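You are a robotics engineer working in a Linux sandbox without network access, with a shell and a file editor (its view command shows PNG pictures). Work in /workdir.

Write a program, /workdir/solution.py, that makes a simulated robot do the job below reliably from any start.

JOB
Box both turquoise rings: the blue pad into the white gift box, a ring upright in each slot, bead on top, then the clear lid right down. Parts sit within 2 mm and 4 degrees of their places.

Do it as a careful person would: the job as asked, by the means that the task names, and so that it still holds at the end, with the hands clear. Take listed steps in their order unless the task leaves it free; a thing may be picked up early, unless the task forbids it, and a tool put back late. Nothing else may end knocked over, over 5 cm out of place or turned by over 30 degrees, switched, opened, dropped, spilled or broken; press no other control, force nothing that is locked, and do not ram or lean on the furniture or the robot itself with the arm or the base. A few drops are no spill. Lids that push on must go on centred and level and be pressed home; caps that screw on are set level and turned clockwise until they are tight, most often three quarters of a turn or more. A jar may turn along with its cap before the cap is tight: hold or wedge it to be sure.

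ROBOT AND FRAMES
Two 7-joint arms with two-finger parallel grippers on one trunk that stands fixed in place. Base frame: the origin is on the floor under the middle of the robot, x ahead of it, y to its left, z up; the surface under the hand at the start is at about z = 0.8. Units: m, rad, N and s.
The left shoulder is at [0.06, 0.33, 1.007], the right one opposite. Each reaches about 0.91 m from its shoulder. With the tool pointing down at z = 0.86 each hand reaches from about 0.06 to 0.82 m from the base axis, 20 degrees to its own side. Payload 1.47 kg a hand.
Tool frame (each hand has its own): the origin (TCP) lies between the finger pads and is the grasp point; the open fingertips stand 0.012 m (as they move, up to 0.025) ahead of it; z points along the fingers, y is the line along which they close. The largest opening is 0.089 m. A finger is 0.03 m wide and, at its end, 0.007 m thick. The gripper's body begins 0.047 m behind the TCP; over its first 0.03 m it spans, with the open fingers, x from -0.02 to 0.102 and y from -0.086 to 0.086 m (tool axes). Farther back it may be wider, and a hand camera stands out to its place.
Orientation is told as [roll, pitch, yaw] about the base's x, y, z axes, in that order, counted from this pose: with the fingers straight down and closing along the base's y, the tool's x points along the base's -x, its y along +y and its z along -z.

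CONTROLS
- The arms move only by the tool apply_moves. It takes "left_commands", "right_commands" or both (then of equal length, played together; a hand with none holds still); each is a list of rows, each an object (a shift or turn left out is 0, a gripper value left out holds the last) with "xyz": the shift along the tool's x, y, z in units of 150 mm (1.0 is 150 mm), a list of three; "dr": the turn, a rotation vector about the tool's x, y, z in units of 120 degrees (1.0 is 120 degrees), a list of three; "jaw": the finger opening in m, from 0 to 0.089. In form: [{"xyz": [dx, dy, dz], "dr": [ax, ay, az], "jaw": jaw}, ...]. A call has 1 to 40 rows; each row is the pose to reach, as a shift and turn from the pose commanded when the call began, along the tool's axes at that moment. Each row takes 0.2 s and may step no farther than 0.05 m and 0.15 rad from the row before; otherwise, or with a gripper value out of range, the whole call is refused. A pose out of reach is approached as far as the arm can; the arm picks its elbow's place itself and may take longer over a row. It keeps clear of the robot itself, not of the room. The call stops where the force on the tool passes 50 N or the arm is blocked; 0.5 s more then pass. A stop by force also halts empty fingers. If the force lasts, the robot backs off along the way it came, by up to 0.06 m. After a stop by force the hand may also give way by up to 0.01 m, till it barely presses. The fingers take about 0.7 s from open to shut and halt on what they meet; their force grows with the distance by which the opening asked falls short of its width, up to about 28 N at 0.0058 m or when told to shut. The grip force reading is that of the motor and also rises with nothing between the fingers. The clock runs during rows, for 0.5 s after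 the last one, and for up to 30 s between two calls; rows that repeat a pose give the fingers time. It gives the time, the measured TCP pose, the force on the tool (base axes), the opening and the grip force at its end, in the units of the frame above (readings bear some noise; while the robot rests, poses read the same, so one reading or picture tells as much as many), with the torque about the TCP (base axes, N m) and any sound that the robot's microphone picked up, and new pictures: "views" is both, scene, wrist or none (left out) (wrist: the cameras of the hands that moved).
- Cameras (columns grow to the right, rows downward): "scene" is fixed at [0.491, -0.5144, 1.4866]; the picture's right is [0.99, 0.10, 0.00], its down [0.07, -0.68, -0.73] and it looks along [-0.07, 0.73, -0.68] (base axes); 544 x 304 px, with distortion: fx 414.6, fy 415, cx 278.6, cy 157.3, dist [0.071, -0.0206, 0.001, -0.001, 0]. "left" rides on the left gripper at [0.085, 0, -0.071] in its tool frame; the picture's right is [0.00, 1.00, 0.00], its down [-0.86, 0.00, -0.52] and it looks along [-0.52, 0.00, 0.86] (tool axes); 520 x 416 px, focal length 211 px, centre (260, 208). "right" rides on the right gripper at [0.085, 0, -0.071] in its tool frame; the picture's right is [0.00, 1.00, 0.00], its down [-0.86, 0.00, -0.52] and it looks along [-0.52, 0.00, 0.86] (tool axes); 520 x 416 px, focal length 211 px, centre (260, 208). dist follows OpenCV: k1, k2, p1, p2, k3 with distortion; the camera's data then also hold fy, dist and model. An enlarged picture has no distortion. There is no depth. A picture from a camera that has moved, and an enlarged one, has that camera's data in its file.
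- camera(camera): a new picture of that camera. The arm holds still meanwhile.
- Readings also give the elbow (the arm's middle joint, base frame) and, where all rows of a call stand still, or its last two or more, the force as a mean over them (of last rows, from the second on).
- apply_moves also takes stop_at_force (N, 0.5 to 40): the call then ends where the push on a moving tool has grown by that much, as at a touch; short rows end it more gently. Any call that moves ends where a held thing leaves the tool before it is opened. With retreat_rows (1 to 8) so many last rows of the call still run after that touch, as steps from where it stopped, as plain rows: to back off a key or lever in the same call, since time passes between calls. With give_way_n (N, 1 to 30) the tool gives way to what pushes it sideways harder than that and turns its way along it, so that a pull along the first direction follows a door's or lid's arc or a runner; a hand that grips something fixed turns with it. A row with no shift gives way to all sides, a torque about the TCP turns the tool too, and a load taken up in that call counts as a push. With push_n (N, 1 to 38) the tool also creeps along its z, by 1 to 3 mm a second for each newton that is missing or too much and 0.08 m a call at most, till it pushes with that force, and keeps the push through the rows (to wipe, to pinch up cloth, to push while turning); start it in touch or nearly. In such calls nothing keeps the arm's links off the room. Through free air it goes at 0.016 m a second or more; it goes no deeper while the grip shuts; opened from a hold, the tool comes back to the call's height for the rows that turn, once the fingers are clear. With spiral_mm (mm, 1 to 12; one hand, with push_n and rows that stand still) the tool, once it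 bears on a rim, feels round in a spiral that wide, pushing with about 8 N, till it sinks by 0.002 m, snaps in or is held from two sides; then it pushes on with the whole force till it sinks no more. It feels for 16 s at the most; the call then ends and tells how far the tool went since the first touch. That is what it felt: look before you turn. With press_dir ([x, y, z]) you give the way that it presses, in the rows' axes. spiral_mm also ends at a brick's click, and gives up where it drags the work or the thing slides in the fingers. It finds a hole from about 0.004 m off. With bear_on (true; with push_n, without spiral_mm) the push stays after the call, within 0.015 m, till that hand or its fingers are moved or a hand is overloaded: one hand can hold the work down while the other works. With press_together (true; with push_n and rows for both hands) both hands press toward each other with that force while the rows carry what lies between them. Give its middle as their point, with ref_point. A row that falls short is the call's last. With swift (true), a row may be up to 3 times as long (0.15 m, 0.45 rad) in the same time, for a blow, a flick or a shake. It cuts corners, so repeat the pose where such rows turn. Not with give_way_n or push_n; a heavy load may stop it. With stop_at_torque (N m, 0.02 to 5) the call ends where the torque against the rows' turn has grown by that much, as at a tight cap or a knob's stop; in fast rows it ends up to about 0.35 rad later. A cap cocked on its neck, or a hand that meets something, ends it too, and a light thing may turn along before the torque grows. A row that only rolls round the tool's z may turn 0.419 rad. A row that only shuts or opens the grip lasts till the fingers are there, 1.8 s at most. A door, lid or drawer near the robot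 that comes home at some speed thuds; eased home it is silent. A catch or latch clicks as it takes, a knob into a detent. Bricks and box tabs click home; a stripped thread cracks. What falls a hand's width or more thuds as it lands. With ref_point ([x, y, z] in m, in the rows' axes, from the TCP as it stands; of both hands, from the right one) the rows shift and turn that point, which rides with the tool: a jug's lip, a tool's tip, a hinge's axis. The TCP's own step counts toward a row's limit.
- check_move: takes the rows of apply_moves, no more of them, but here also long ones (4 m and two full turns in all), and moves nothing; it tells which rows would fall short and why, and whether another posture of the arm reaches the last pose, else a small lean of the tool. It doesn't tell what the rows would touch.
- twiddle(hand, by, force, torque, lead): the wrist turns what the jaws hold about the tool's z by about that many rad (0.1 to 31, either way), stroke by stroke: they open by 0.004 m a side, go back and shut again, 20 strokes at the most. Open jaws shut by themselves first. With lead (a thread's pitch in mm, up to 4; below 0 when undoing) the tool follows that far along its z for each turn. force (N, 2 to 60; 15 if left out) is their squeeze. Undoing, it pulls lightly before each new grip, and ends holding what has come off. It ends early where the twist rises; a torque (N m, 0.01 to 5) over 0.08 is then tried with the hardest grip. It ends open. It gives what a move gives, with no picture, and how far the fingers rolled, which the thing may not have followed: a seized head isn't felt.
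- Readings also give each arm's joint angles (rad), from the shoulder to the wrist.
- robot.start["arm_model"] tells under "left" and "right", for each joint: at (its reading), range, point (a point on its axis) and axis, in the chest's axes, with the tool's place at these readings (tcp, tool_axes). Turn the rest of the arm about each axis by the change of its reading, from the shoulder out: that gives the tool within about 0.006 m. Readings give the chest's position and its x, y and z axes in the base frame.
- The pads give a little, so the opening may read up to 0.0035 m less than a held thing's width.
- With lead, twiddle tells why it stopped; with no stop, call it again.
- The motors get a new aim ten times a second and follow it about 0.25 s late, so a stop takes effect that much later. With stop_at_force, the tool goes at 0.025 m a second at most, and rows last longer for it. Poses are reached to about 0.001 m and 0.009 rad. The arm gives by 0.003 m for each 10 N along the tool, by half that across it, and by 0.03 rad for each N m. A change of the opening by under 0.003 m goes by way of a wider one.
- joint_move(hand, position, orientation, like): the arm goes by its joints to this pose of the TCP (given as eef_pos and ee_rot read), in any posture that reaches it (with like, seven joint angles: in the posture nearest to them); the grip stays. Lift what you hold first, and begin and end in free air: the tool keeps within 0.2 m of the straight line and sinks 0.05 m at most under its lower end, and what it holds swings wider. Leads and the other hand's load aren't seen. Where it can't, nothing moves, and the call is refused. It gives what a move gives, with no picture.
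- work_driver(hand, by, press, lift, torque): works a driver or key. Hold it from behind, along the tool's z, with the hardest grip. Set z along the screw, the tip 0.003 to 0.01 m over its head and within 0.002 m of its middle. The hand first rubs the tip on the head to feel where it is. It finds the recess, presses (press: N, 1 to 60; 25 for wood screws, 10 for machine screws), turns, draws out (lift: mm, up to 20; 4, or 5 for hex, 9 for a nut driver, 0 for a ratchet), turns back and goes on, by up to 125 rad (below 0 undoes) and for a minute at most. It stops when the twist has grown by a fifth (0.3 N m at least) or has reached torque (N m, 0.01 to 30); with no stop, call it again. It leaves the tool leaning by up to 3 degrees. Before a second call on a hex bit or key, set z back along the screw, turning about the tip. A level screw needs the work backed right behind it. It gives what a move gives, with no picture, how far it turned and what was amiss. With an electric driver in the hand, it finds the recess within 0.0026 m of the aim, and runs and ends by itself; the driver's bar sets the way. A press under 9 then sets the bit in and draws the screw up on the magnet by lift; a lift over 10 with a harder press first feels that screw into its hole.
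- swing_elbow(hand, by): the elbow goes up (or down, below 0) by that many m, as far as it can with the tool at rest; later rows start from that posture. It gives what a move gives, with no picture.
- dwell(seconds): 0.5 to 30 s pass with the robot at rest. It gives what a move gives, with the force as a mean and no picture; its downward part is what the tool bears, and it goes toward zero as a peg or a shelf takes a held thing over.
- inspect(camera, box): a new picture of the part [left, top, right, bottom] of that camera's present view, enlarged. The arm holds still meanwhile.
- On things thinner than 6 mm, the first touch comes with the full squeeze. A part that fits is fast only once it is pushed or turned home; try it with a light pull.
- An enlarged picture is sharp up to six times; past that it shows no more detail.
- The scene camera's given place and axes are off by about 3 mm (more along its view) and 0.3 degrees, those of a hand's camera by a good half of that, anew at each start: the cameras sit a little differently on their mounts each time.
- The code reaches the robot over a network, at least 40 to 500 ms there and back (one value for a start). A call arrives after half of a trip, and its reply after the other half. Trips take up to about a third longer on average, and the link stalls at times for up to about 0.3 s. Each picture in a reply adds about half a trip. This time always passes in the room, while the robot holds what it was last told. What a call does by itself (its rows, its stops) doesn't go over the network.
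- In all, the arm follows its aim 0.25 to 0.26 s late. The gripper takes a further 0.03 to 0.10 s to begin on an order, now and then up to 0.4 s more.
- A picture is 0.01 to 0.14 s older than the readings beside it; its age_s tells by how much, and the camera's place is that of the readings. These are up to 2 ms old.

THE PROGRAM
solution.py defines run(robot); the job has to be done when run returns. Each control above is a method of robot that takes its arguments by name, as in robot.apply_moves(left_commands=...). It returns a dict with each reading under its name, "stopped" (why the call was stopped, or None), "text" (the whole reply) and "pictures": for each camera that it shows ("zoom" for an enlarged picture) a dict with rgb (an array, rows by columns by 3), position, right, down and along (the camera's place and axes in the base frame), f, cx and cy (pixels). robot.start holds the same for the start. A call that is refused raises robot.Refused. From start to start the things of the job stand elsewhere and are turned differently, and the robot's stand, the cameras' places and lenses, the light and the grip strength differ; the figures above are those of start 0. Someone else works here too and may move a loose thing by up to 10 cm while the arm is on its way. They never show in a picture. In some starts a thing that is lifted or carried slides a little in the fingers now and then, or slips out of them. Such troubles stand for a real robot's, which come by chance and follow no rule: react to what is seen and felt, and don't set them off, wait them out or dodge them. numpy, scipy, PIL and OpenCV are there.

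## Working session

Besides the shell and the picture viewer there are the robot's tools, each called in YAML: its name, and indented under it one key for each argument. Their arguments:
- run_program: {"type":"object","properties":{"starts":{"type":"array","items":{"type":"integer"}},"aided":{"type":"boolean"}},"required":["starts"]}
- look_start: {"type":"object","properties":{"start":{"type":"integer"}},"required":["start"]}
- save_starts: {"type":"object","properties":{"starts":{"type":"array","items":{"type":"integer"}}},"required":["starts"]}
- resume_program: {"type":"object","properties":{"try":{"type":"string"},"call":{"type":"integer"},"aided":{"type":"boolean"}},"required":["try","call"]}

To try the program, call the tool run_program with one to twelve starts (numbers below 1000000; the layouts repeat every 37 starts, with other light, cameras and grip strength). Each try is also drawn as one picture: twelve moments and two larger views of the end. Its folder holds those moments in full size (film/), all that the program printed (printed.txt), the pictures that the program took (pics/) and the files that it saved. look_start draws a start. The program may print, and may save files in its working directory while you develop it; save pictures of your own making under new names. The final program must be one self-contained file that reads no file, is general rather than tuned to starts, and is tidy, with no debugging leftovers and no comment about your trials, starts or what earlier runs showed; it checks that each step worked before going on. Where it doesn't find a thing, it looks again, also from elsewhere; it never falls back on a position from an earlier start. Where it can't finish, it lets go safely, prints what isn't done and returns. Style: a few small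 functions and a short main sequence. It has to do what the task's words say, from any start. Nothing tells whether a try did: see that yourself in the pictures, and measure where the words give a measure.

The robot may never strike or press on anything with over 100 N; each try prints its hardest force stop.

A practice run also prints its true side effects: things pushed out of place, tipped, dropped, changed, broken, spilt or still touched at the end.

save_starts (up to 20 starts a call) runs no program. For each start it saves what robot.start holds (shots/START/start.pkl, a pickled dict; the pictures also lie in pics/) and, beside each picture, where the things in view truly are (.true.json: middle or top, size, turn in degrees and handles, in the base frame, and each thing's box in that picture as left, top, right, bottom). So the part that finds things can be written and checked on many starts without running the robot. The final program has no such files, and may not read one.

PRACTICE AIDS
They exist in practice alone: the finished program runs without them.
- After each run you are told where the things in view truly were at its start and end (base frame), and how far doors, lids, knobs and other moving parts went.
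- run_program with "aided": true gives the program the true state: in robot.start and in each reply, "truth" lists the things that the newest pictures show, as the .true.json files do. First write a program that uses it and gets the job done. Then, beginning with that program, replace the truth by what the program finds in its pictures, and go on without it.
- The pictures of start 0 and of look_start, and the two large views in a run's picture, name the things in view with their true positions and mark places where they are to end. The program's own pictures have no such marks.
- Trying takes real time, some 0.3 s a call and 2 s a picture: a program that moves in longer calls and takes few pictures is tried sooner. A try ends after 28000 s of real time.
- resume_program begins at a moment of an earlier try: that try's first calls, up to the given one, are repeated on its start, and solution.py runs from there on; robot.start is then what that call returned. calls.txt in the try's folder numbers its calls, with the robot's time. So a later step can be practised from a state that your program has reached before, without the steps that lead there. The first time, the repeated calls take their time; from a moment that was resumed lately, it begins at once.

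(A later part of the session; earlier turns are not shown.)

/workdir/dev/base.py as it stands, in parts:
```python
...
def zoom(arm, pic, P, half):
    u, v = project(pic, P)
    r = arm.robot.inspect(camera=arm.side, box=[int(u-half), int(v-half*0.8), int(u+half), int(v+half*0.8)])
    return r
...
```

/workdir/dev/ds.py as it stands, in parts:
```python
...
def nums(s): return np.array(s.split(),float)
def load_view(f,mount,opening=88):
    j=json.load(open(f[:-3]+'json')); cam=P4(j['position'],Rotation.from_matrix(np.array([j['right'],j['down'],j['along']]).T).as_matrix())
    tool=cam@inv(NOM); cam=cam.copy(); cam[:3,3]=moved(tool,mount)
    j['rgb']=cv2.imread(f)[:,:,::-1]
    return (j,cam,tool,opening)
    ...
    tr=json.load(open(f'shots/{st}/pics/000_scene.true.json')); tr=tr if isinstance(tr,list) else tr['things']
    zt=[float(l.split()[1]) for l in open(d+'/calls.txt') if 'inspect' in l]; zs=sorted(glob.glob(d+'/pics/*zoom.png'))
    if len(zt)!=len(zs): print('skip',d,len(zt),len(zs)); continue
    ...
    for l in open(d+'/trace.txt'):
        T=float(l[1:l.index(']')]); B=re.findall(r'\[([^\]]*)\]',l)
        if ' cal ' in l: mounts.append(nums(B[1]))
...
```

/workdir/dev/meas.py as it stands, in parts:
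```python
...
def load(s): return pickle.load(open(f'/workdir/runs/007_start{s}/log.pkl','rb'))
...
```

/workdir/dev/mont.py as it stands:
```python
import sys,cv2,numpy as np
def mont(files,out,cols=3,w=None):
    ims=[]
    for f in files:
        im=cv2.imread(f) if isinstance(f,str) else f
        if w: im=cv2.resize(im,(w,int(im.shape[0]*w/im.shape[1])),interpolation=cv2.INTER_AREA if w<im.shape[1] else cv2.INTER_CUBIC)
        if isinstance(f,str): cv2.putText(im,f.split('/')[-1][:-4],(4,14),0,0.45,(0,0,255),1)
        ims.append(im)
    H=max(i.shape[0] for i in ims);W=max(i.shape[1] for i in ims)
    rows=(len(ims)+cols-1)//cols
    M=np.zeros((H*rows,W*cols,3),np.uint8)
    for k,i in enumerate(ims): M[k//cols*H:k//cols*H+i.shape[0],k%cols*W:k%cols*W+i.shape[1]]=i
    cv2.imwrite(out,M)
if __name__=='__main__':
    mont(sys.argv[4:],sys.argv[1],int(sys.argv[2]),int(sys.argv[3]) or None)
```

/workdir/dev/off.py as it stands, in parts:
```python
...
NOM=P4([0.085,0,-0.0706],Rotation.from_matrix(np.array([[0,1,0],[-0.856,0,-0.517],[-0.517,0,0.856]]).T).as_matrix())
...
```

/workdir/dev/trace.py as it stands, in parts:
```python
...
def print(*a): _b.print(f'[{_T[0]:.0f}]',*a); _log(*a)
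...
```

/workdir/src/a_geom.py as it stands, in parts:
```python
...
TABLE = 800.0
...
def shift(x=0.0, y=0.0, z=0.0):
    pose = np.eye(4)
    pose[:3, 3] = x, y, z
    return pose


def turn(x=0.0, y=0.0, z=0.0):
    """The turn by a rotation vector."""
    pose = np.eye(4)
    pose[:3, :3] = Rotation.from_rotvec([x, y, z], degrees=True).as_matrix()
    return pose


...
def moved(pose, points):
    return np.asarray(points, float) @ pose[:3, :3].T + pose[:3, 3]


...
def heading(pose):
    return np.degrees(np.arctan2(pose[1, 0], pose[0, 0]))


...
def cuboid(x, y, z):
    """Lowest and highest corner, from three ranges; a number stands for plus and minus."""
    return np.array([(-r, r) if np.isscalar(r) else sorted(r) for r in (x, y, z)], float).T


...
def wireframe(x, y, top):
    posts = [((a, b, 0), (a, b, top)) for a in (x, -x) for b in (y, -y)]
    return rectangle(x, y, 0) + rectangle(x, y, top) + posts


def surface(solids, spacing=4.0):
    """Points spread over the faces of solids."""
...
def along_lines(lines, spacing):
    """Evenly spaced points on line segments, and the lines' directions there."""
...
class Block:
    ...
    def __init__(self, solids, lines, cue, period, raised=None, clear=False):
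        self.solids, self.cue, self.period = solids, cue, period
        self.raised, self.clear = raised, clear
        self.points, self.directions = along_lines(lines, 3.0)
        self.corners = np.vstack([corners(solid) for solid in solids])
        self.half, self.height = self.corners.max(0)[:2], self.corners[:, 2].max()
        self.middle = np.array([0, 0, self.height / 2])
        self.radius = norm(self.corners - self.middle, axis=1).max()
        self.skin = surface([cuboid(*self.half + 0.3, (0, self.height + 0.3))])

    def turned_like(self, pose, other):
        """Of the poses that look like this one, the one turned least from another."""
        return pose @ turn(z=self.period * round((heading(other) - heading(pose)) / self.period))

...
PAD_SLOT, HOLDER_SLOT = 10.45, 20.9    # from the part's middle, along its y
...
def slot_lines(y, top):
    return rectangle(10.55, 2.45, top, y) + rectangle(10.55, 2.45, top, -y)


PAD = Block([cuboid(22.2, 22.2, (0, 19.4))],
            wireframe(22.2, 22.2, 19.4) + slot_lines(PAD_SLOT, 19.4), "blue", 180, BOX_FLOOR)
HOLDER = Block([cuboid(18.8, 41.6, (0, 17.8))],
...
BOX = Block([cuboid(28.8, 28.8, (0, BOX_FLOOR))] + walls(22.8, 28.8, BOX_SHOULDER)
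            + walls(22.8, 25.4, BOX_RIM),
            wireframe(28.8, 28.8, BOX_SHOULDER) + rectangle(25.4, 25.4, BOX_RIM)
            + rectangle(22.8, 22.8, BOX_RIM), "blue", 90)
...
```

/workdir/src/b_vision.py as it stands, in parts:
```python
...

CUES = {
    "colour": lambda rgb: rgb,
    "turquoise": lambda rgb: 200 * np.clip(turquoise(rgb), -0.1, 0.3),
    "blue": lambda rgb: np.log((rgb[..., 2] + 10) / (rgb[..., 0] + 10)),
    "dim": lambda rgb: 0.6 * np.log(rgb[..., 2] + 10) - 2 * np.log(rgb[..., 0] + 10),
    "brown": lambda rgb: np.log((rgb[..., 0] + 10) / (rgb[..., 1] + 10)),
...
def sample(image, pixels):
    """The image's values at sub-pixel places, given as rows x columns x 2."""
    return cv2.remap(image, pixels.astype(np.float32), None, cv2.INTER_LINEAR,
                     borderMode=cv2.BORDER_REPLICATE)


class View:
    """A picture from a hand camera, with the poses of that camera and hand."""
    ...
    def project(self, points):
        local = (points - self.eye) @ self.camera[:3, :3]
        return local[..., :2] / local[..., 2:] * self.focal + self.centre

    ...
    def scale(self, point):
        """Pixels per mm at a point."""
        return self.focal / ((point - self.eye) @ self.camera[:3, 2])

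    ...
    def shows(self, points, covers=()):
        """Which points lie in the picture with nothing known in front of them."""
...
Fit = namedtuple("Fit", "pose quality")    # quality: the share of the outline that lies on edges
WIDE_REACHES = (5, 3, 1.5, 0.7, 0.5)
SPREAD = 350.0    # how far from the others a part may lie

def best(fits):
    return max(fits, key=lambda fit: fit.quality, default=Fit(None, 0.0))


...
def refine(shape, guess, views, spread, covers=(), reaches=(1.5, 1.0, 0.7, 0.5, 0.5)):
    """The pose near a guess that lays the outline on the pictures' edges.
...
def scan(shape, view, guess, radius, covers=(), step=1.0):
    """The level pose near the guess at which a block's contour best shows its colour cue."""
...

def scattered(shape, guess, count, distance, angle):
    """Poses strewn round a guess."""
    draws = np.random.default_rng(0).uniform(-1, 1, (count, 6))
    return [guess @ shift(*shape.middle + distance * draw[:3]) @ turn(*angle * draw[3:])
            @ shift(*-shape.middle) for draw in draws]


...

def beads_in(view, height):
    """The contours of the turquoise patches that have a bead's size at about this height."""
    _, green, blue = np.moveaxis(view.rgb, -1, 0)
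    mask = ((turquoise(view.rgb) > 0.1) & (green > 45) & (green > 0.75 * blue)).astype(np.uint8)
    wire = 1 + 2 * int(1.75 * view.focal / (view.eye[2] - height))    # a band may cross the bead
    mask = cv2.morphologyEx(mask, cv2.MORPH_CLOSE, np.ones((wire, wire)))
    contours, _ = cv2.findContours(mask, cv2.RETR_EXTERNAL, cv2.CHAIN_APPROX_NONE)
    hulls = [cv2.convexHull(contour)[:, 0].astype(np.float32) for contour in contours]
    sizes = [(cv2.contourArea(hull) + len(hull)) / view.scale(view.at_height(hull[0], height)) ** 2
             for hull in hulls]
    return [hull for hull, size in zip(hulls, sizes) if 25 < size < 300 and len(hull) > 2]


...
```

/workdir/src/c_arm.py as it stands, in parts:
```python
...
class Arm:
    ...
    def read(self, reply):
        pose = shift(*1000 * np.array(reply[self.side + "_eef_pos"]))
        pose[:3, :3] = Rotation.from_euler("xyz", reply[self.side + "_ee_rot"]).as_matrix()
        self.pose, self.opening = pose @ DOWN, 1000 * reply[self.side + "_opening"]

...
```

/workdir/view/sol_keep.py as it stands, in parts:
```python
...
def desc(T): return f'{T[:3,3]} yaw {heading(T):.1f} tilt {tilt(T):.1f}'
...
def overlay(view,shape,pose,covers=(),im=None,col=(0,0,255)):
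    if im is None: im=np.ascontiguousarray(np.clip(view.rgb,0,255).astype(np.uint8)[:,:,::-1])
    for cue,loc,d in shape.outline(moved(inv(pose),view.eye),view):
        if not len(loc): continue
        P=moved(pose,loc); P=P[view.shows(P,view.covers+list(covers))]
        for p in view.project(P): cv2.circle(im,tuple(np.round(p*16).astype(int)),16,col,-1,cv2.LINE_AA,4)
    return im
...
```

```bash
cd /workdir && for s in 3 15; do echo == $s; head -70 runs/022_start$s/trace.txt | cut -c1-200; done; cat shots/0/*.true.json 2>/dev/null | head -80; ls shots | head -50
```

```text
== 3
[15] cal right True [ 85.67   3.24 -67.44]
[19]   fit pad [570.79  19.15 799.3 ] yaw 87.4 tilt 0.5 q 0.94 1 0.5s
[19]   fit holder [470.43 -67.46 800.3 ] yaw 89.9 tilt 0.0 q 0.89 1 0.8s
[19]   fit box [ 566.99 -105.86  800.32] yaw 75.7 tilt 0.0 q 0.94 1 0.5s
[19]   fit lid [350.03 122.81 812.24] yaw -0.2 tilt 0.7 q 0.57 1 0.5s
[19]   fit lid [ 779.54 -179.85  799.53] yaw 0.5 tilt 1.1 q 0.45 1 1.2s
[19]   fit lid [ 783.44 -149.85  812.94] yaw 2.5 tilt 0.7 q 0.49 1 0.8s
[19]   fit lid [346.26 -81.89 812.92] yaw -0.5 tilt 0.8 q 0.49 1 0.8s
[19]   fit lid [ 401.23 -260.1   812.5 ] yaw 71.8 tilt 0.8 q 0.16 1 1.2s
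[19]   fit lid [ 412.23 -249.49  799.72] yaw 0.1 tilt 1.5 q 0.21 1 1.0s
[44]   fit ring [ 504.69 -146.11  810.07] yaw 138.2 tilt 0.0 [ 504.69 -146.11  822.87] q 0.87 1.8s
[56]   fit ring [ 431.43 -249.28  809.84] yaw 165.9 tilt 0.0 [ 431.43 -249.28  822.64] q 0.79 1.7s
[73] cal left True [ 83.74  -1.17 -71.16]
[77]   fit lid [709.   -70.36 800.35] yaw 52.4 tilt 0.0 q 0.7 1 0.8s
[77]   fit lid [348.82 204.1  800.32] yaw 0.0 tilt 1.3 q 0.42 1 0.9s
[77]   fit lid [ 351.72 -133.27  811.39] yaw 0.2 tilt 0.3 q 0.56 1 0.7s
[77]   fit lid [ 787.51 -174.19  800.02] yaw 81.7 tilt 0.7 q 0.61 1 0.7s
[77]   fit lid [350.25  54.73 812.37] yaw 3.1 tilt 0.9 q 0.42 1 1.0s
[77]   fit lid [463.85 129.28 800.32] yaw -2.6 tilt 2.2 q 0.62 1 1.4s
[97]   fit lid [836.22  73.29 800.38] yaw 36.2 tilt 0.1 q 0.73 1 0.8s
[97]   fit lid [ 798.59 -150.08  799.41] yaw 2.5 tilt 0.6 q 0.57 1 1.4s
[97]   fit lid [ 795.26 -179.16  800.73] yaw 1.1 tilt 1.1 q 0.47 1 1.3s
[97]   fit lid [ 520.68 -256.82  799.04] yaw 84.5 tilt 0.8 q 0.86 1 1.3s
[123]   fit pad [569.6   19.35 799.93] yaw 87.6 tilt 0.2 q 0.89 2 1.9s
[147]   fit box [ 566.84 -105.5   800.13] yaw 75.7 tilt 0.0 q 0.9 2 0.1s
[147] ROUTE pad right to box cost 1.7 w 45 gc 0.0 open 53 ['(tw126 ln0 st545)', '(tw128 ln0 st485)'] 0.0s
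[153]   fit pad [569.84  18.75 799.78] yaw 87.4 tilt 0.3 q 1.0 1 0.1s
[158]    feel [1.18 0.03 1.9 ] F [0.3 0.9 0.5] 
[160]    feel [1.88 0.73 1.5 ] F [ 1.   0.2 -0.1] 
[163]    settle [-0.02 -0.07 -0.1 ] 0.48
[164]  took pad 44.5
[175] STOP sabotage pad 17 [552.86 -97.82 844.88] [('gift box', [0.567, -0.106, 0.809], 166.0, 0), ('slotted p', [0.557, -0.105, 0.829], 63.0, 0), ('turquoise', [0.505, -0.146, 0.813], 138.0, 0)]
[175] Trouble: sabotage pad 1
[181]   fit pad [ 566.3  -104.45  805.74] yaw 61.8 tilt 3.5 q 0.41 1 1.2s
[181]   fit pad [ 814.09 -190.05  800.44] yaw 92.6 tilt 0.3 q 0.55 1 1.3s
[181]   fit pad [ 810.48 -143.59  799.97] yaw 90.7 tilt 3.2 q 0.51 1 1.3s
[181]   fit pad [357.21 135.75 800.13] yaw -0.2 tilt 2.1 q 0.58 1 1.2s
[181]   fit pad [614.58 108.58 803.74] yaw -7.5 tilt 0.9 q 0.39 1 1.5s
[181]   fit pad [355.84 -96.83 799.91] yaw -80.5 tilt 1.3 q 0.29 1 1.1s
[204]   fit pad [ 566.46 -114.69  804.43] yaw 64.7 tilt 3.4 q 0.58 1 1.1s
[204]   fit pad [ 818.94 -205.73  800.63] yaw 72.1 tilt 0.1 q 0.43 1 0.7s
[204]   fit pad [456.68 123.21 804.45] yaw -3.0 tilt 2.4 q 0.53 1 1.2s
[204]   fit pad [355.87 143.89 804.13] yaw 0.2 tilt 3.2 q 0.66 1 0.9s
[204]   fit pad [ 527.93 -188.75  799.76] yaw 87.2 tilt 0.2 q 0.28 1 1.2s
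[204]   fit pad [614.92 112.37 800.29] yaw -5.9 tilt 0.4 q 0.52 1 1.1s
[226]   fit pad [ 558.1  -103.54  806.92] yaw 63.0 tilt 1.3 q 0.54 1 1.2s
[226]   fit pad [ 818.99 -192.66  801.14] yaw 0.0 tilt 1.4 q 0.49 1 1.2s
[226]   fit pad [ 801.56 -142.85  799.96] yaw 90.9 tilt 1.3 q 0.56 1 1.2s
[226]   fit pad [622.66 108.37 804.16] yaw -5.7 tilt 0.5 q 0.38 1 1.2s
[226]   fit pad [ 641.5  -461.61  804.05] yaw 66.6 tilt 0.2 q 0.28 1 0.9s
[226]   fit pad [ 579.75 -311.42  804.58] yaw 123.2 tilt 0.5 q 0.31 1 1.1s
[249]   fit pad [ 557.2  -115.37  805.55] yaw 62.3 tilt 3.4 q 0.56 1 0.9s
[249]   fit pad [ 812.85 -152.37  799.65] yaw 1.2 tilt 0.5 q 0.64 1 1.1s
[249]   fit pad [ 811.7  -192.96  803.79] yaw 90.4 tilt 1.8 q 0.58 1 1.2s
[249]   fit pad [ 479.97 -111.98  803.98] yaw -7.9 tilt 0.1 q 0.15 1 1.0s
[249]   fit pad [ 583.05 -191.85  803.72] yaw 3.4 tilt 0.3 q 0.4 1 1.1s
[249]   fit pad [620.64 111.86 804.33] yaw -6.0 tilt 2.3 q 0.51 1 1.2s
[270]   fit pad [ 555.34 -114.54  806.25] yaw 62.4 tilt 3.4 q 0.54 1 1.1s
[270]   fit pad [ 800.9  -155.    800.15] yaw 97.3 tilt 1.1 q 0.38 1 1.1s
[270]   fit pad [464.88 122.06 800.32] yaw -3.3 tilt 5.1 q 0.56 1 1.0s
[270]   fit pad [622.96 109.69 804.01] yaw 83.7 tilt 5.4 q 0.46 1 1.1s
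[270]   fit pad [ 812.72 -193.84  804.85] yaw 91.6 tilt 0.4 q 0.5 1 1.0s
[270]   fit pad [ 557.33 -116.65  805.5 ] yaw 62.3 tilt 4.5 q 0.46 1 1.1s
[293]   fit pad [ 810.57 -144.71  800.04] yaw -88.1 tilt 0.4 q 0.85 1 0.7s
[315]   fit pad [ 801.11 -147.76  802.87] yaw -88.1 tilt 1.2 q 0.57 2 3.4s
[326]   fit pad [ 814.42 -146.54  801.89] yaw -89.4 tilt 5.1 q 0.47 2 3.6s
[336]   fit pad [ 808.74 -140.99  793.13] yaw -86.4 tilt 11.2 q 0.46 2 4.2s
[346]   fit pad [ 798.65 -135.52  802.02] yaw -87.5 tilt 0.8 q 0.6 2 4.7s
[361]   fit pad [ 566.74 -103.9   804.58] yaw 61.4 tilt 3.4 q 0.38 1 1.1s
[361]   fit pad [ 807.45 -189.86  804.63] yaw 91.2 tilt 0.7 q 0.54 1 1.3s
== 15
[13] cal right True [ 85.56   0.78 -70.21]
[16]   fit pad [450.6   30.02 799.5 ] yaw -24.4 tilt 0.4 q 0.9 1 0.8s
[16]   fit holder [469.91 -67.25 800.31] yaw 90.1 tilt 0.0 q 0.91 1 0.9s
[16]   fit box [541.54  31.43 800.3 ] yaw 1.7 tilt 0.0 q 0.96 1 0.1s
[16]   fit lid [ 670.38 -210.28  800.07] yaw 11.7 tilt 0.2 q 1.0 1 0.5s
[34]   fit ring [ 448.89 -134.72  809.89] yaw 67.1 tilt 0.0 [ 448.89 -134.72  822.69] q 0.95 1.9s
[47]   fit ring [ 673.02 -123.77  809.3 ] yaw 65.9 tilt 0.0 [ 673.02 -123.77  822.1 ] q 0.98 1.9s
[63] cal left True [ 82.28  -1.3  -70.16]
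[75]   fit pad [450.36  30.03 799.66] yaw -24.2 tilt 0.8 q 0.94 2 0.2s
[86]   fit box [541.3   31.93 800.23] yaw 1.9 tilt 0.0 q 0.73 2 1.1s
[96]   fit box [542.26  31.74 800.19] yaw 1.7 tilt 0.0 q 0.8 2 1.0s
[104] ROUTE pad right to box cost 1.7 w 45 gc 0.0 open 53 ['(tw66 ln0 st457)', '(tw125 ln0 st533)'] 0.1s
[111]   fit pad [450.43  29.96 799.99] yaw -24.4 tilt 0.2 q 1.0 1 0.1s
[116]    feel [-0.01 -0.08  1.39] F [ 0.4 -0.2  0.3] 
[117]    feel [ 1.09 -1.28  0.49] F [-0.5 -0.8 -0.5] 
[123]    settle [0.09 0.22 1.29] 0.32
[124]  took pad 44.6
[135] STOP sabotage pad 48 [514.17  72.59 846.89] [('gift box', [0.542, 0.031, 0.809], -88.0, 0), ('slotted p', [0.533, 0.075, 0.819], 92.0, 31)]
[135] Trouble: sabotage pad 1
[141]   fit pad [536.97  74.88 804.23] yaw -69.0 tilt 0.2 q 0.29 1 1.2s
[141]   fit pad [ 808.95 -189.18  803.79] yaw 91.6 tilt 0.4 q 0.6 1 1.3s
[141]   fit pad [ 809.54 -142.36  800.38] yaw 92.4 tilt 1.2 q 0.49 1 1.3s
[141]   fit pad [546.49  25.94 797.38] yaw 2.0 tilt 1.0 q 0.74 1 1.2s
[141]   fit pad [355.63 -97.52 799.94] yaw 8.8 tilt 0.6 q 0.33 1 1.1s
[141]   fit pad [ 688.84 -215.59  805.04] yaw 103.1 tilt 3.1 q 0.44 1 1.3s
[165]   fit box [542.06  31.09 800.24] yaw 1.9 tilt 0.0 q 0.71 2 1.0s
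[165]   fit pad [537.77  23.54 799.62] yaw 2.1 tilt 1.4 q 0.67 2 1.5s
[173]   fit pad [538.73  27.63 798.  ] yaw 1.3 tilt 1.5 q 0.65 2 4.0s
[173] NOT SEATED pad [-4.53 -7.4  -4.41] [0.89 1.1  0.24]
[173] Trouble: no way to take hold of the pad
[187]   fit box [542.16  31.09 800.25] yaw 1.7 tilt 0.0 q 0.68 2 1.1s
[187]   fit pad [538.34  25.09 798.92] yaw 1.8 tilt 1.9 q 0.66 2 1.9s
[195]   fit pad [540.84  27.89 803.23] yaw 91.8 tilt 1.6 q 0.74 2 1.9s
[195] NOT SEATED pad [-3.16  1.42 -0.82] [1.28 0.91 0.11]
[195] Trouble: no way to take hold of the pad
[206]   fit box [541.4   30.74 800.27] yaw 1.8 tilt 0.0 q 0.75 2 1.0s
[206]   fit pad [541.33  28.06 803.01] yaw 91.9 tilt 1.5 q 0.66 2 1.6s
[214]   fit pad [541.35  27.82 803.11] yaw 92.2 tilt 1.7 q 0.65 2 3.7s
[214] NOT SEATED pad [-2.67  0.15 -1.06] [1.15 0.97 0.14]
[214] Trouble: no way to take hold of the pad
[227]   fit box [542.19  30.62 800.34] yaw 1.7 tilt 0.0 q 0.73 2 0.7s
[227]   fit pad [541.55  28.12 802.61] yaw 92.0 tilt 1.2 q 0.62 2 2.9s
[236]   fit pad [538.57  26.54 804.5 ] yaw -178.4 tilt 2.3 q 0.66 2 1.3s
[236] NOT SEATED pad [3.74 3.97 0.36] [ 2.29 -0.15 -0.07]
[236] Trouble: no way to take hold of the pad
[246] Not in place: pad, second ring, first ring, lid
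0
1
10
11
12
13
14
15
16
17
18
19
2
20
21
22
23
24
25
26
27
28
29
3
30
31
32
33
34
35
36
4
5
6
7
8
9
```

```bash
cd /workdir && python3 dev/mont.py view/a.png 4 480 runs/022_start15/ov012_pad.jpg runs/022_start15/ov015_pad.jpg runs/022_start15/ov018_pad.jpg runs/022_start15/ov020_pad.jpg runs/022_start3/ov0{33,39,45,51}_*.jpg; ls runs/022_start3 | sed -n 25,60p | tr '\n' ' '
```

```text
ov022_lid.jpg ov023_lid.jpg ov024_pad.jpg ov025_box.jpg ov026_pad.jpg ov027_pad.jpg ov028_pad.jpg ov029_pad.jpg ov030_pad.jpg ov031_pad.jpg ov032_pad.jpg ov033_pad.jpg ov034_pad.jpg ov035_pad.jpg ov036_pad.jpg ov037_pad.jpg ov038_pad.jpg ov039_pad.jpg ov040_pad.jpg ov041_pad.jpg ov042_pad.jpg ov043_pad.jpg ov044_pad.jpg ov045_pad.jpg ov046_pad.jpg ov047_pad.jpg ov048_pad.jpg ov049_pad.jpg ov050_pad.jpg ov051_pad.jpg ov052_pad.jpg ov053_pad.jpg ov054_pad.jpg ov055_pad.jpg ov056_pad.jpg ov057_pad.jpg 
```

View /workdir/view/a.png

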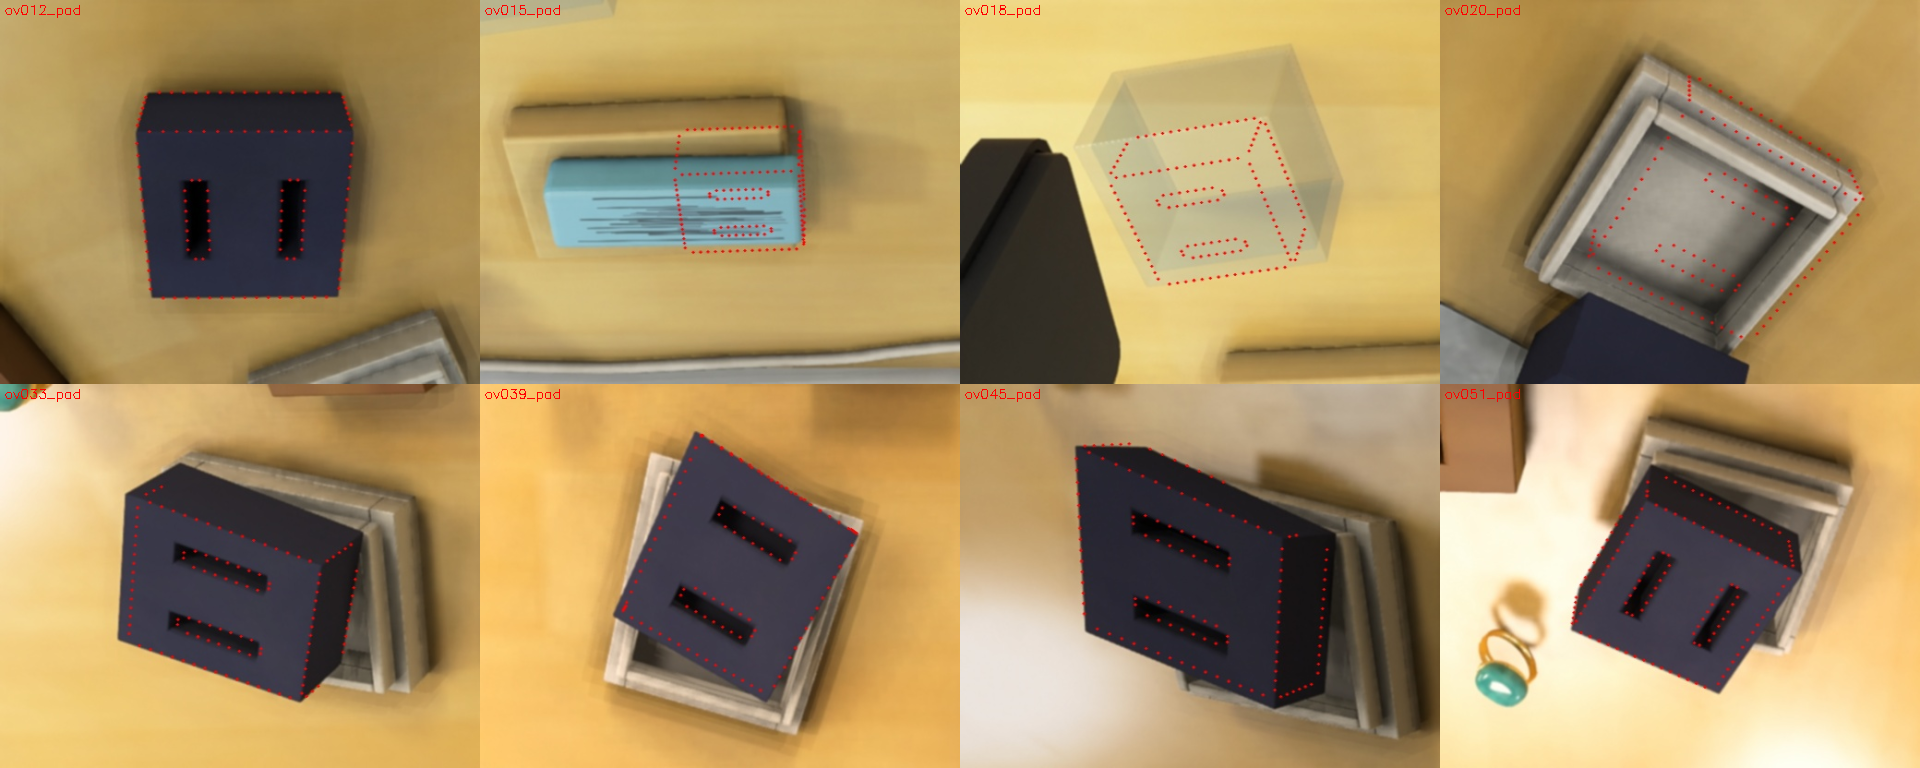

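```bash
cd /workdir && for d in runs/01[2-9]_* runs/02[01]_*; do [ -f $d/trace.txt ] && awk -v d=$d '/ROUTE/{r=$3" "$4} /took/{t=$1} /STOP .*left|slipped/{print d, r, t, $0}' $d/trace.txt | cut -c1-210; done; grep -c . runs/022_start3/calls.txt; cat dev/off.py; grep -h 'STOP short' runs/022_*/trace.txt | cut -c1-220 | sort | uniq | head -5
```

```text
runs/016_start11 pad left [100] [102]   STOP stopped in row 7 (left hand): the held thing left the tool; the commanded pose is now the measured one 40.300000000000004 [711.9  30.9 883.3] yaw 129.3 tilt 15.2
runs/016_start5 first ring [104] [105]   STOP stopped in row 3 (left hand): the held thing left the tool; the commanded pose is now the measured one 9.4 [510.7  -8.3 859.3] yaw 87.2 tilt 4.3
runs/021_start42 first ring [159] [161]   STOP stopped in row 7 (right hand): the held thing left the tool; the commanded pose is now the 5.1000000000000005 [508.9  -9.2 892.7] yaw -4.6 tilt 3.0
runs/021_start42 first ring [400] [406]   STOP stopped in row 14 (left hand): the held thing left the tool; the commanded pose is now the 6.6 [647.6  16.6 889. ] yaw 167.2 tilt 4.5
runs/021_start55 first ring [172] [178]   STOP stopped in row 7 (left hand): the held thing left the tool; the commanded pose is now the  5.6 [703.   51.6 886.6] yaw 10.7 tilt 9.8
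runs/021_start61 pad right [102] [108]   STOP stopped in row 12 (right hand): the held thing left the tool; the commanded pose is now th 39.6 [659.5 -28.  880.2] yaw -173.8 tilt 4.2
2112
import pickle,sys,time
exec(open('/workdir/src/a_geom.py').read()+open('/workdir/src/b_vision.py').read())
sys.path.insert(0,'/workdir/dev')
from mont import mont
np.set_printoptions(precision=2,suppress=True,linewidth=170)
def P4(p,R):
    T=np.eye(4);T[:3,:3]=R;T[:3,3]=np.array(p)*1000;return T
NOM=P4([0.085,0,-0.0706],Rotation.from_matrix(np.array([[0,1,0],[-0.856,0,-0.517],[-0.517,0,0.856]]).T).as_matrix())
def desc(T): return f'{T[:3,3]} yaw {heading(T):.1f} tilt {tilt(T):.1f}'
def overlay(view,shape,pose,covers=(),im=None,col=(0,0,255)):
    if im is None: im=np.ascontiguousarray(np.clip(view.rgb,0,255).astype(np.uint8)[:,:,::-1])
    for cue,loc,d in shape.outline(moved(inv(pose),view.eye),view):
        if not len(loc): continue
        P=moved(pose,loc); P=P[view.shows(P,view.covers+list(covers))]
        for p in view.project(P): cv2.circle(im,tuple(np.round(p*16).astype(int)),16,col,-1,cv2.LINE_AA,4)
    return im
[1078]   STOP short ['right hand out of reach, approached as far as the arm can: row 7 (row 7: the arm is stretched; short by 0.001 m and 0.052 rad)'] [ 0.34  1.23  0.    0.46 -0.33  1.27 -1.89]
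[1080]   STOP short ['right hand out of reach, approached as far as the arm can: row 1 (row 1: the arm is stretched; short by 0.001 m and 0.105 rad)'] [ 0.35  1.25 -0.02  0.42 -0.31  1.29 -1.88]
[1081]   STOP short ['right hand out of reach, approached as far as the arm can: row 14 (row 14: the arm is stretched; short by 0.007 m and 0.122 rad)'] [ 0.14  1.18  0.29  0.34  0.    1.61 -0.37]
[1082]   STOP short ['right hand out of reach, approached as far as the arm can: row 1 (row 1: the arm is stretched; short by 0.001 m and 0.105 rad)'] [ 0.35  1.27 -0.02  0.37 -0.31  1.32 -1.88]
[1083]   STOP short ['right hand out of reach, approached as far as the arm can: row 1 (row 1: the arm is stretched; short by 0.003 m and 0.052 rad)'] [ 0.12  1.11  0.31  0.47 -0.01  1.57 -0.41]
```

```bash
cd /workdir && cat > dev/t16.py <<'E'
# pad colour against the picture's bright level, in all shots and run pictures
exec(open('/workdir/dev/ds.py').read().split("if __name__")[0])
rows=[]
for d in sorted(glob.glob('shots/*')):
    for c in('left','right'):
        f=f'{d}/pics/000_{c}.png'
        th={t['name']:t for t in json.load(open(f[:-3]+'true.json'))['things']}
        v=View(*load_view(f,NOM[:3,3]))
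        g80=np.percentile(v.rgb[...,1],80)
        if 'slotted pad' in th:
            p=np.array(th['slotted pad']['centre'])*1000+[0,0,9]
            if v.shows(p[None],v.covers)[0]:
                x,y=v.project(p).astype(int); c3=np.median(v.rgb[y-3:y+4,x-3:x+4].reshape(-1,3),0)
                rows.append((*c3,c3[1]/g80,(c3[2]+10)/(c3[0]+10),int(d[6:])))
rows=np.array(rows); print(len(rows)); print(rows[np.argsort(-rows[:,3])[:6]]); print(rows[np.argsort(rows[:,4])[:6]]); print(np.median(rows,0))
E
python3 dev/t16.py; for r in 016_start11 021_start61; do grep -A12 'left the tool' runs/$r/trace.txt | grep -e STOP -e 'fit pad' | cut -c1-200 | head -3; done
```

```text
69
[[65.09 66.13 89.17  0.33  1.32 30.  ]
 [54.86 59.9  86.25  0.32  1.48 11.  ]
 [55.05 54.65 69.2   0.31  1.22 12.  ]
 [45.52 47.45 66.85  0.3   1.38 27.  ]
 [56.61 54.72 68.89  0.3   1.18  3.  ]
 [56.86 54.59 71.58  0.3   1.22  4.  ]]
[[39.92 37.64 48.93  0.22  1.18 31.  ]
 [56.61 54.72 68.89  0.3   1.18  3.  ]
 [57.52 55.28 71.77  0.29  1.21 26.  ]
 [55.05 54.65 69.2   0.31  1.22 12.  ]
 [56.86 54.59 71.58  0.3   1.22  4.  ]
 [44.95 44.6  57.42  0.22  1.23 25.  ]]
[44.95 46.29 64.47  0.26  1.35 19.  ]
[102]   STOP stopped in row 7 (left hand): the held thing left the tool; the commanded pose is now the measured one 40.300000000000004 [711.9  30.9 883.3] yaw 129.3 tilt 15.2
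[110]   fit pad [715.55  27.34 800.02] yaw 39.0 tilt 0.2 q 0.98 1 0.1s
[125]   fit pad [715.25  26.36 800.7 ] yaw 39.1 tilt 0.1 q 0.9 2 2.0s
[108]   STOP stopped in row 12 (right hand): the held thing left the tool; the commanded pose is now th 39.6 [659.5 -28.  880.2] yaw -173.8 tilt 4.2
[116]   fit pad [625.18  31.58 800.1 ] yaw 26.1 tilt 0.2 q 0.97 1 0.1s
[134]   fit pad [624.79  32.   800.07] yaw 26.0 tilt 0.1 q 0.92 2 0.2s
```

```bash
cd /workdir && cp -r src dev/src_022 && python3 - <<'E'
import re
def sub(f,a,b,n=1):
    s=open(f).read(); assert s.count(a)>=1,(f,a); open(f,'w').write(s.replace(a,b) if n==0 else s.replace(a,b,n))
A,B,C,D,E,F=['src/'+n for n in('a_geom.py','b_vision.py','c_arm.py','d_bench.py','e_plan.py','f_steps.py')]
sub(A,'''        self.skin = surface([cuboid(*self.half + 0.3, (0, self.height + 0.3))])
''','''        self.skin = surface([cuboid(*self.half + 0.3, (0, self.height + 0.3))])
        self.rims = along_lines(wireframe(*self.half, self.height), self.radius / 4)[0] - self.middle
        self.outward = np.sign(self.rims) * np.isclose(abs(self.rims), abs(self.rims).max(0))
''')
sub(A,'slot_lines(PAD_SLOT, 19.4), "blue"','slot_lines(PAD_SLOT, 19.4), "navy"')
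sub(B,'''CUES = {''','''def blue(rgb):
    return np.log((rgb[..., 2] + 10) / (rgb[..., 0] + 10))


def navy(rgb):
    shade = rgb[..., 1] / np.percentile(rgb[..., 1], 85)
    return np.clip(3 - 5 * shade, 0, 1) * np.clip(blue(rgb) + 0.2, 0, 0.4)


CUES = {''')
sub(B,'''    "blue": lambda rgb: np.log((rgb[..., 2] + 10) / (rgb[..., 0] + 10)),
''','''    "blue": blue,
    "navy": navy,
''')
s=open(B).read()
i=s.index('def scattered('); j=s.index('def beads_in(')
s=s[:i]+'''def contour_scores(shape, middles, turns, view, width):
    """How well a block's outer contour shows its colour cue, in each of many poses."""
    cue = cv2.GaussianBlur(view.cue(shape.cue), (0, 0), 0.5 * width * view.scale(middles[0]))
    sight = (view.eye - middles[:, None]) @ turns - shape.rims
    on_contour = (sight * shape.outward > 0).sum(2) == 1
    inside, outside = (sample(cue, view.project(points @ turns.transpose(0, 2, 1) + middles[:, None]))
                       for points in (shape.rims + k * width * shape.outward for k in (-1, 1)))
    rise = inside - outside
    return (on_contour * rise / (np.abs(rise) + 0.08)).sum(1) / on_contour.sum(1)


def tumbled(shape, guess, views, radius):
    """Likely poses of a block that lies anyhow near a guess: a crowd of poses climbs to them."""
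    random, count = np.random.default_rng(0), 8000
    angles = random.uniform(0, 1, (count, 3)) ** [1, 2, 1] * [360, 60, 360]
    turns = Rotation.from_euler("ZYZ", angles, degrees=True).as_matrix()
    middles = moved(guess, shape.middle) + random.uniform(-radius, radius, (count, 3))
    middles[:, 2] = TABLE - (turns[:, 2] @ shape.rims.T).min(1) + 40 * random.random(count) ** 2

    def scores(middles, turns, width):
        return sum(contour_scores(shape, middles, turns, view, width) for view in views)

    for width, count in (4, 240), (3, 120), (2, 60), (1.3, 30), (0.8, 12):
        kept = np.argsort(-scores(middles, turns, width))[:count]
        middles, turns = middles[kept], turns[kept]
        for _ in range(8):
            steps = random.normal(0, 0.7 * width, (8 * count, 6))
            steps[:count] = 0
            middles = np.tile(middles, (8, 1)) + steps[:, :3]
            turns = Rotation.from_rotvec(steps[:, 3:] / 30).as_matrix() @ np.tile(turns, (8, 1, 1))
            kept = scores(middles, turns, width).reshape(8, -1).argmax(0) * count + np.arange(count)
            middles, turns = middles[kept], turns[kept]
    poses = np.tile(np.eye(4), (count, 1, 1))
    poses[:, :3, :3], poses[:, :3, 3] = turns, middles
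    return list(poses @ shift(*-shape.middle))


def refine_block(shape, guess, views, covers):
    """As refine, for a block. The slots tell how a pad is turned; it must also be dark blue."""
    spread = (2, 2, 2, 2, 2, 3) if shape.raised else (2, 2, 0.1, 0.1, 0.1, 3)
    fit = refine(shape, guess, views, spread, covers)
    if shape is PAD:
        fit = best([fit, refine(shape, fit.pose @ turn(z=90), views, spread, covers)])
        top = moved(fit.pose, PAD.skin[PAD.skin[:, 2] > PAD.height])
        seen = views[-1].shows(top, views[-1].covers + covers)
        dark = sample(views[-1].cue("navy"), views[-1].project(top[None]))[0] > 0.2
        if (seen & dark).sum() < 0.4 * seen.sum():
            return Fit(fit.pose, 0.0)
    return fit


def fit_block(shape, guess, views, covers, doubt=0):
    """A block's pose near a guess: standing within 15 mm of it, or lying anyhow within doubt."""
    feet = [TABLE + 0.3, TABLE + 0.3 + (shape.raised or 0)]
    if not shape.raised:
        feet, guess = feet[:1], shift(*guess[:2, 3], feet[0]) @ turn(z=heading(guess))
    fit = refine_block(shape, guess, views, covers)
    for foot in feet:
        if fit.quality < 0.9:
            level = scan(shape, views[-1], shift(z=foot - guess[2, 3]) @ guess, 15, covers).pose
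            starts = [level] + [shift(*step, 0) @ level for step in product((-1.2, 1.2), repeat=2)]
            fit = best([fit] + [refine_block(shape, start, views, covers) for start in starts])
    if fit.quality < 0.75 and shape.raised and doubt:
        fit = best([fit] + [refine_block(shape, start, views, covers)
                            for start in tumbled(shape, guess, views, doubt)])
    return Fit(shape.turned_like(fit.pose, guess), fit.quality)


'''+s[j:]
s=s.replace('WIDE_REACHES = (5, 3, 1.5, 0.7, 0.5)\n','')
open(B,'w').write(s)
E
cat > dev/t17.py <<'E'
# pad on the rim: single zoom views from run 022
exec(open('/workdir/dev/ds.py').read().split("if __name__")[0])
def mounts_of(d): return [nums(re.findall(r'\[([^\]]*)\]',l)[1]) for l in open(d+'/trace.txt') if ' cal ' in l]
ims=[]
for d in sorted(glob.glob('runs/022_*')):
    L=[l for l in open(d+'/trace.txt') if 'sabotage pad' in l and 'STOP' in l][0]; T0=float(L[1:L.index(']')])
    th=eval(L[L.index('[('):]); pad=[t for t in th if t[0].startswith('slotted')][0]; c=np.array(pad[1])*1000
    box=[t for t in th if t[0].startswith('gift')][0]; bp=shift(box[1][0]*1000,box[1][1]*1000,800.3)@turn(z=box[2])
    calls=[l for l in open(d+'/calls.txt') if 'inspect' in l]; zs=sorted(glob.glob(d+'/pics/*zoom.png')); ms=mounts_of(d); n=0
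    for l,f in zip(calls,zs):
        if float(l.split()[1])<T0 or n>=4: continue
        v=View(*load_view(f,ms[0]))
        if norm(v.project(c)-[260,208])>110: continue
        v=View(*load_view(f,ms[0 if v.eye[1]<0 else -1])); n+=1
        t=time.time(); r=fit_block(PAD,shift(c[0]+12,c[1]-9,800),[v],[(bp,BOX.solids)],30)
        print(d[5:],pad[2:],moved(r.pose,PAD.middle)-c,desc(r.pose),round(r.quality,2),f'{time.time()-t:.1f}s')
        cv2.imwrite(f'view/p{len(ims):02d}.jpg',overlay(v,PAD,r.pose,[(bp,BOX.solids)])); ims.append(f'view/p{len(ims):02d}.jpg')
os.system('python3 dev/mont.py view/a.png 6 300 '+' '.join(ims))
E
python3 dev/t17.py
```

```text
022_start10 (159.0, 0) [-0.61 -0.91 -1.13] [ 714.41 -155.86  818.17] yaw -20.6 tilt 0.3 0.9 3.8s
022_start10 (159.0, 0) [ 0.46 -1.12 -2.09] [ 715.5  -156.08  817.21] yaw -20.7 tilt 0.4 0.91 4.2s
022_start10 (159.0, 0) [-0.13 -1.18 -2.87] [ 714.83 -156.3   816.43] yaw -21.0 tilt 0.8 0.94 5.1s
022_start10 (159.0, 0) [ 0.72 -1.98 -3.59] [ 715.74 -157.08  815.71] yaw -20.9 tilt 0.6 0.85 5.6s
022_start15 (92.0, 31) [-0.39  1.03  0.03] [532.81  71.16 810.65] yaw -88.2 tilt 30.2 0.85 6.5s
022_start19 (136.0, 0) [ 2.77 -0.49 -2.06] [ 665.88 -122.45  817.25] yaw -43.6 tilt 0.7 0.94 5.0s
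022_start19 (136.0, 0) [ 2.53 -0.51 -1.86] [ 665.66 -122.5   817.44] yaw -43.6 tilt 0.8 0.92 4.1s
022_start19 (136.0, 0) [-1.74  0.16 -0.71] [ 661.25 -121.81  818.59] yaw -43.7 tilt 0.2 0.99 3.5s
022_start19 (136.0, 0) [-1.56 -0.11 -0.94] [ 661.41 -122.11  818.36] yaw -43.9 tilt 0.2 0.99 3.7s
022_start3 (63.0, 0) [ 1.16 -0.27 -3.58] [ 558.18 -105.27  815.72] yaw 63.2 tilt 0.1 0.93 3.7s
022_start3 (63.0, 0) [ 0.56 -0.99  0.58] [ 557.35 -106.22  819.89] yaw 62.9 tilt 1.8 0.97 3.7s
022_start3 (63.0, 0) [ 0.36 -0.05 -2.77] [ 557.43 -105.02  816.53] yaw 63.3 tilt 0.4 0.92 2.9s
022_start3 (63.0, 0) [ 0.24  0.72 -1.88] [ 557.3  -104.21  817.42] yaw 63.1 tilt 0.6 0.97 3.1s
```

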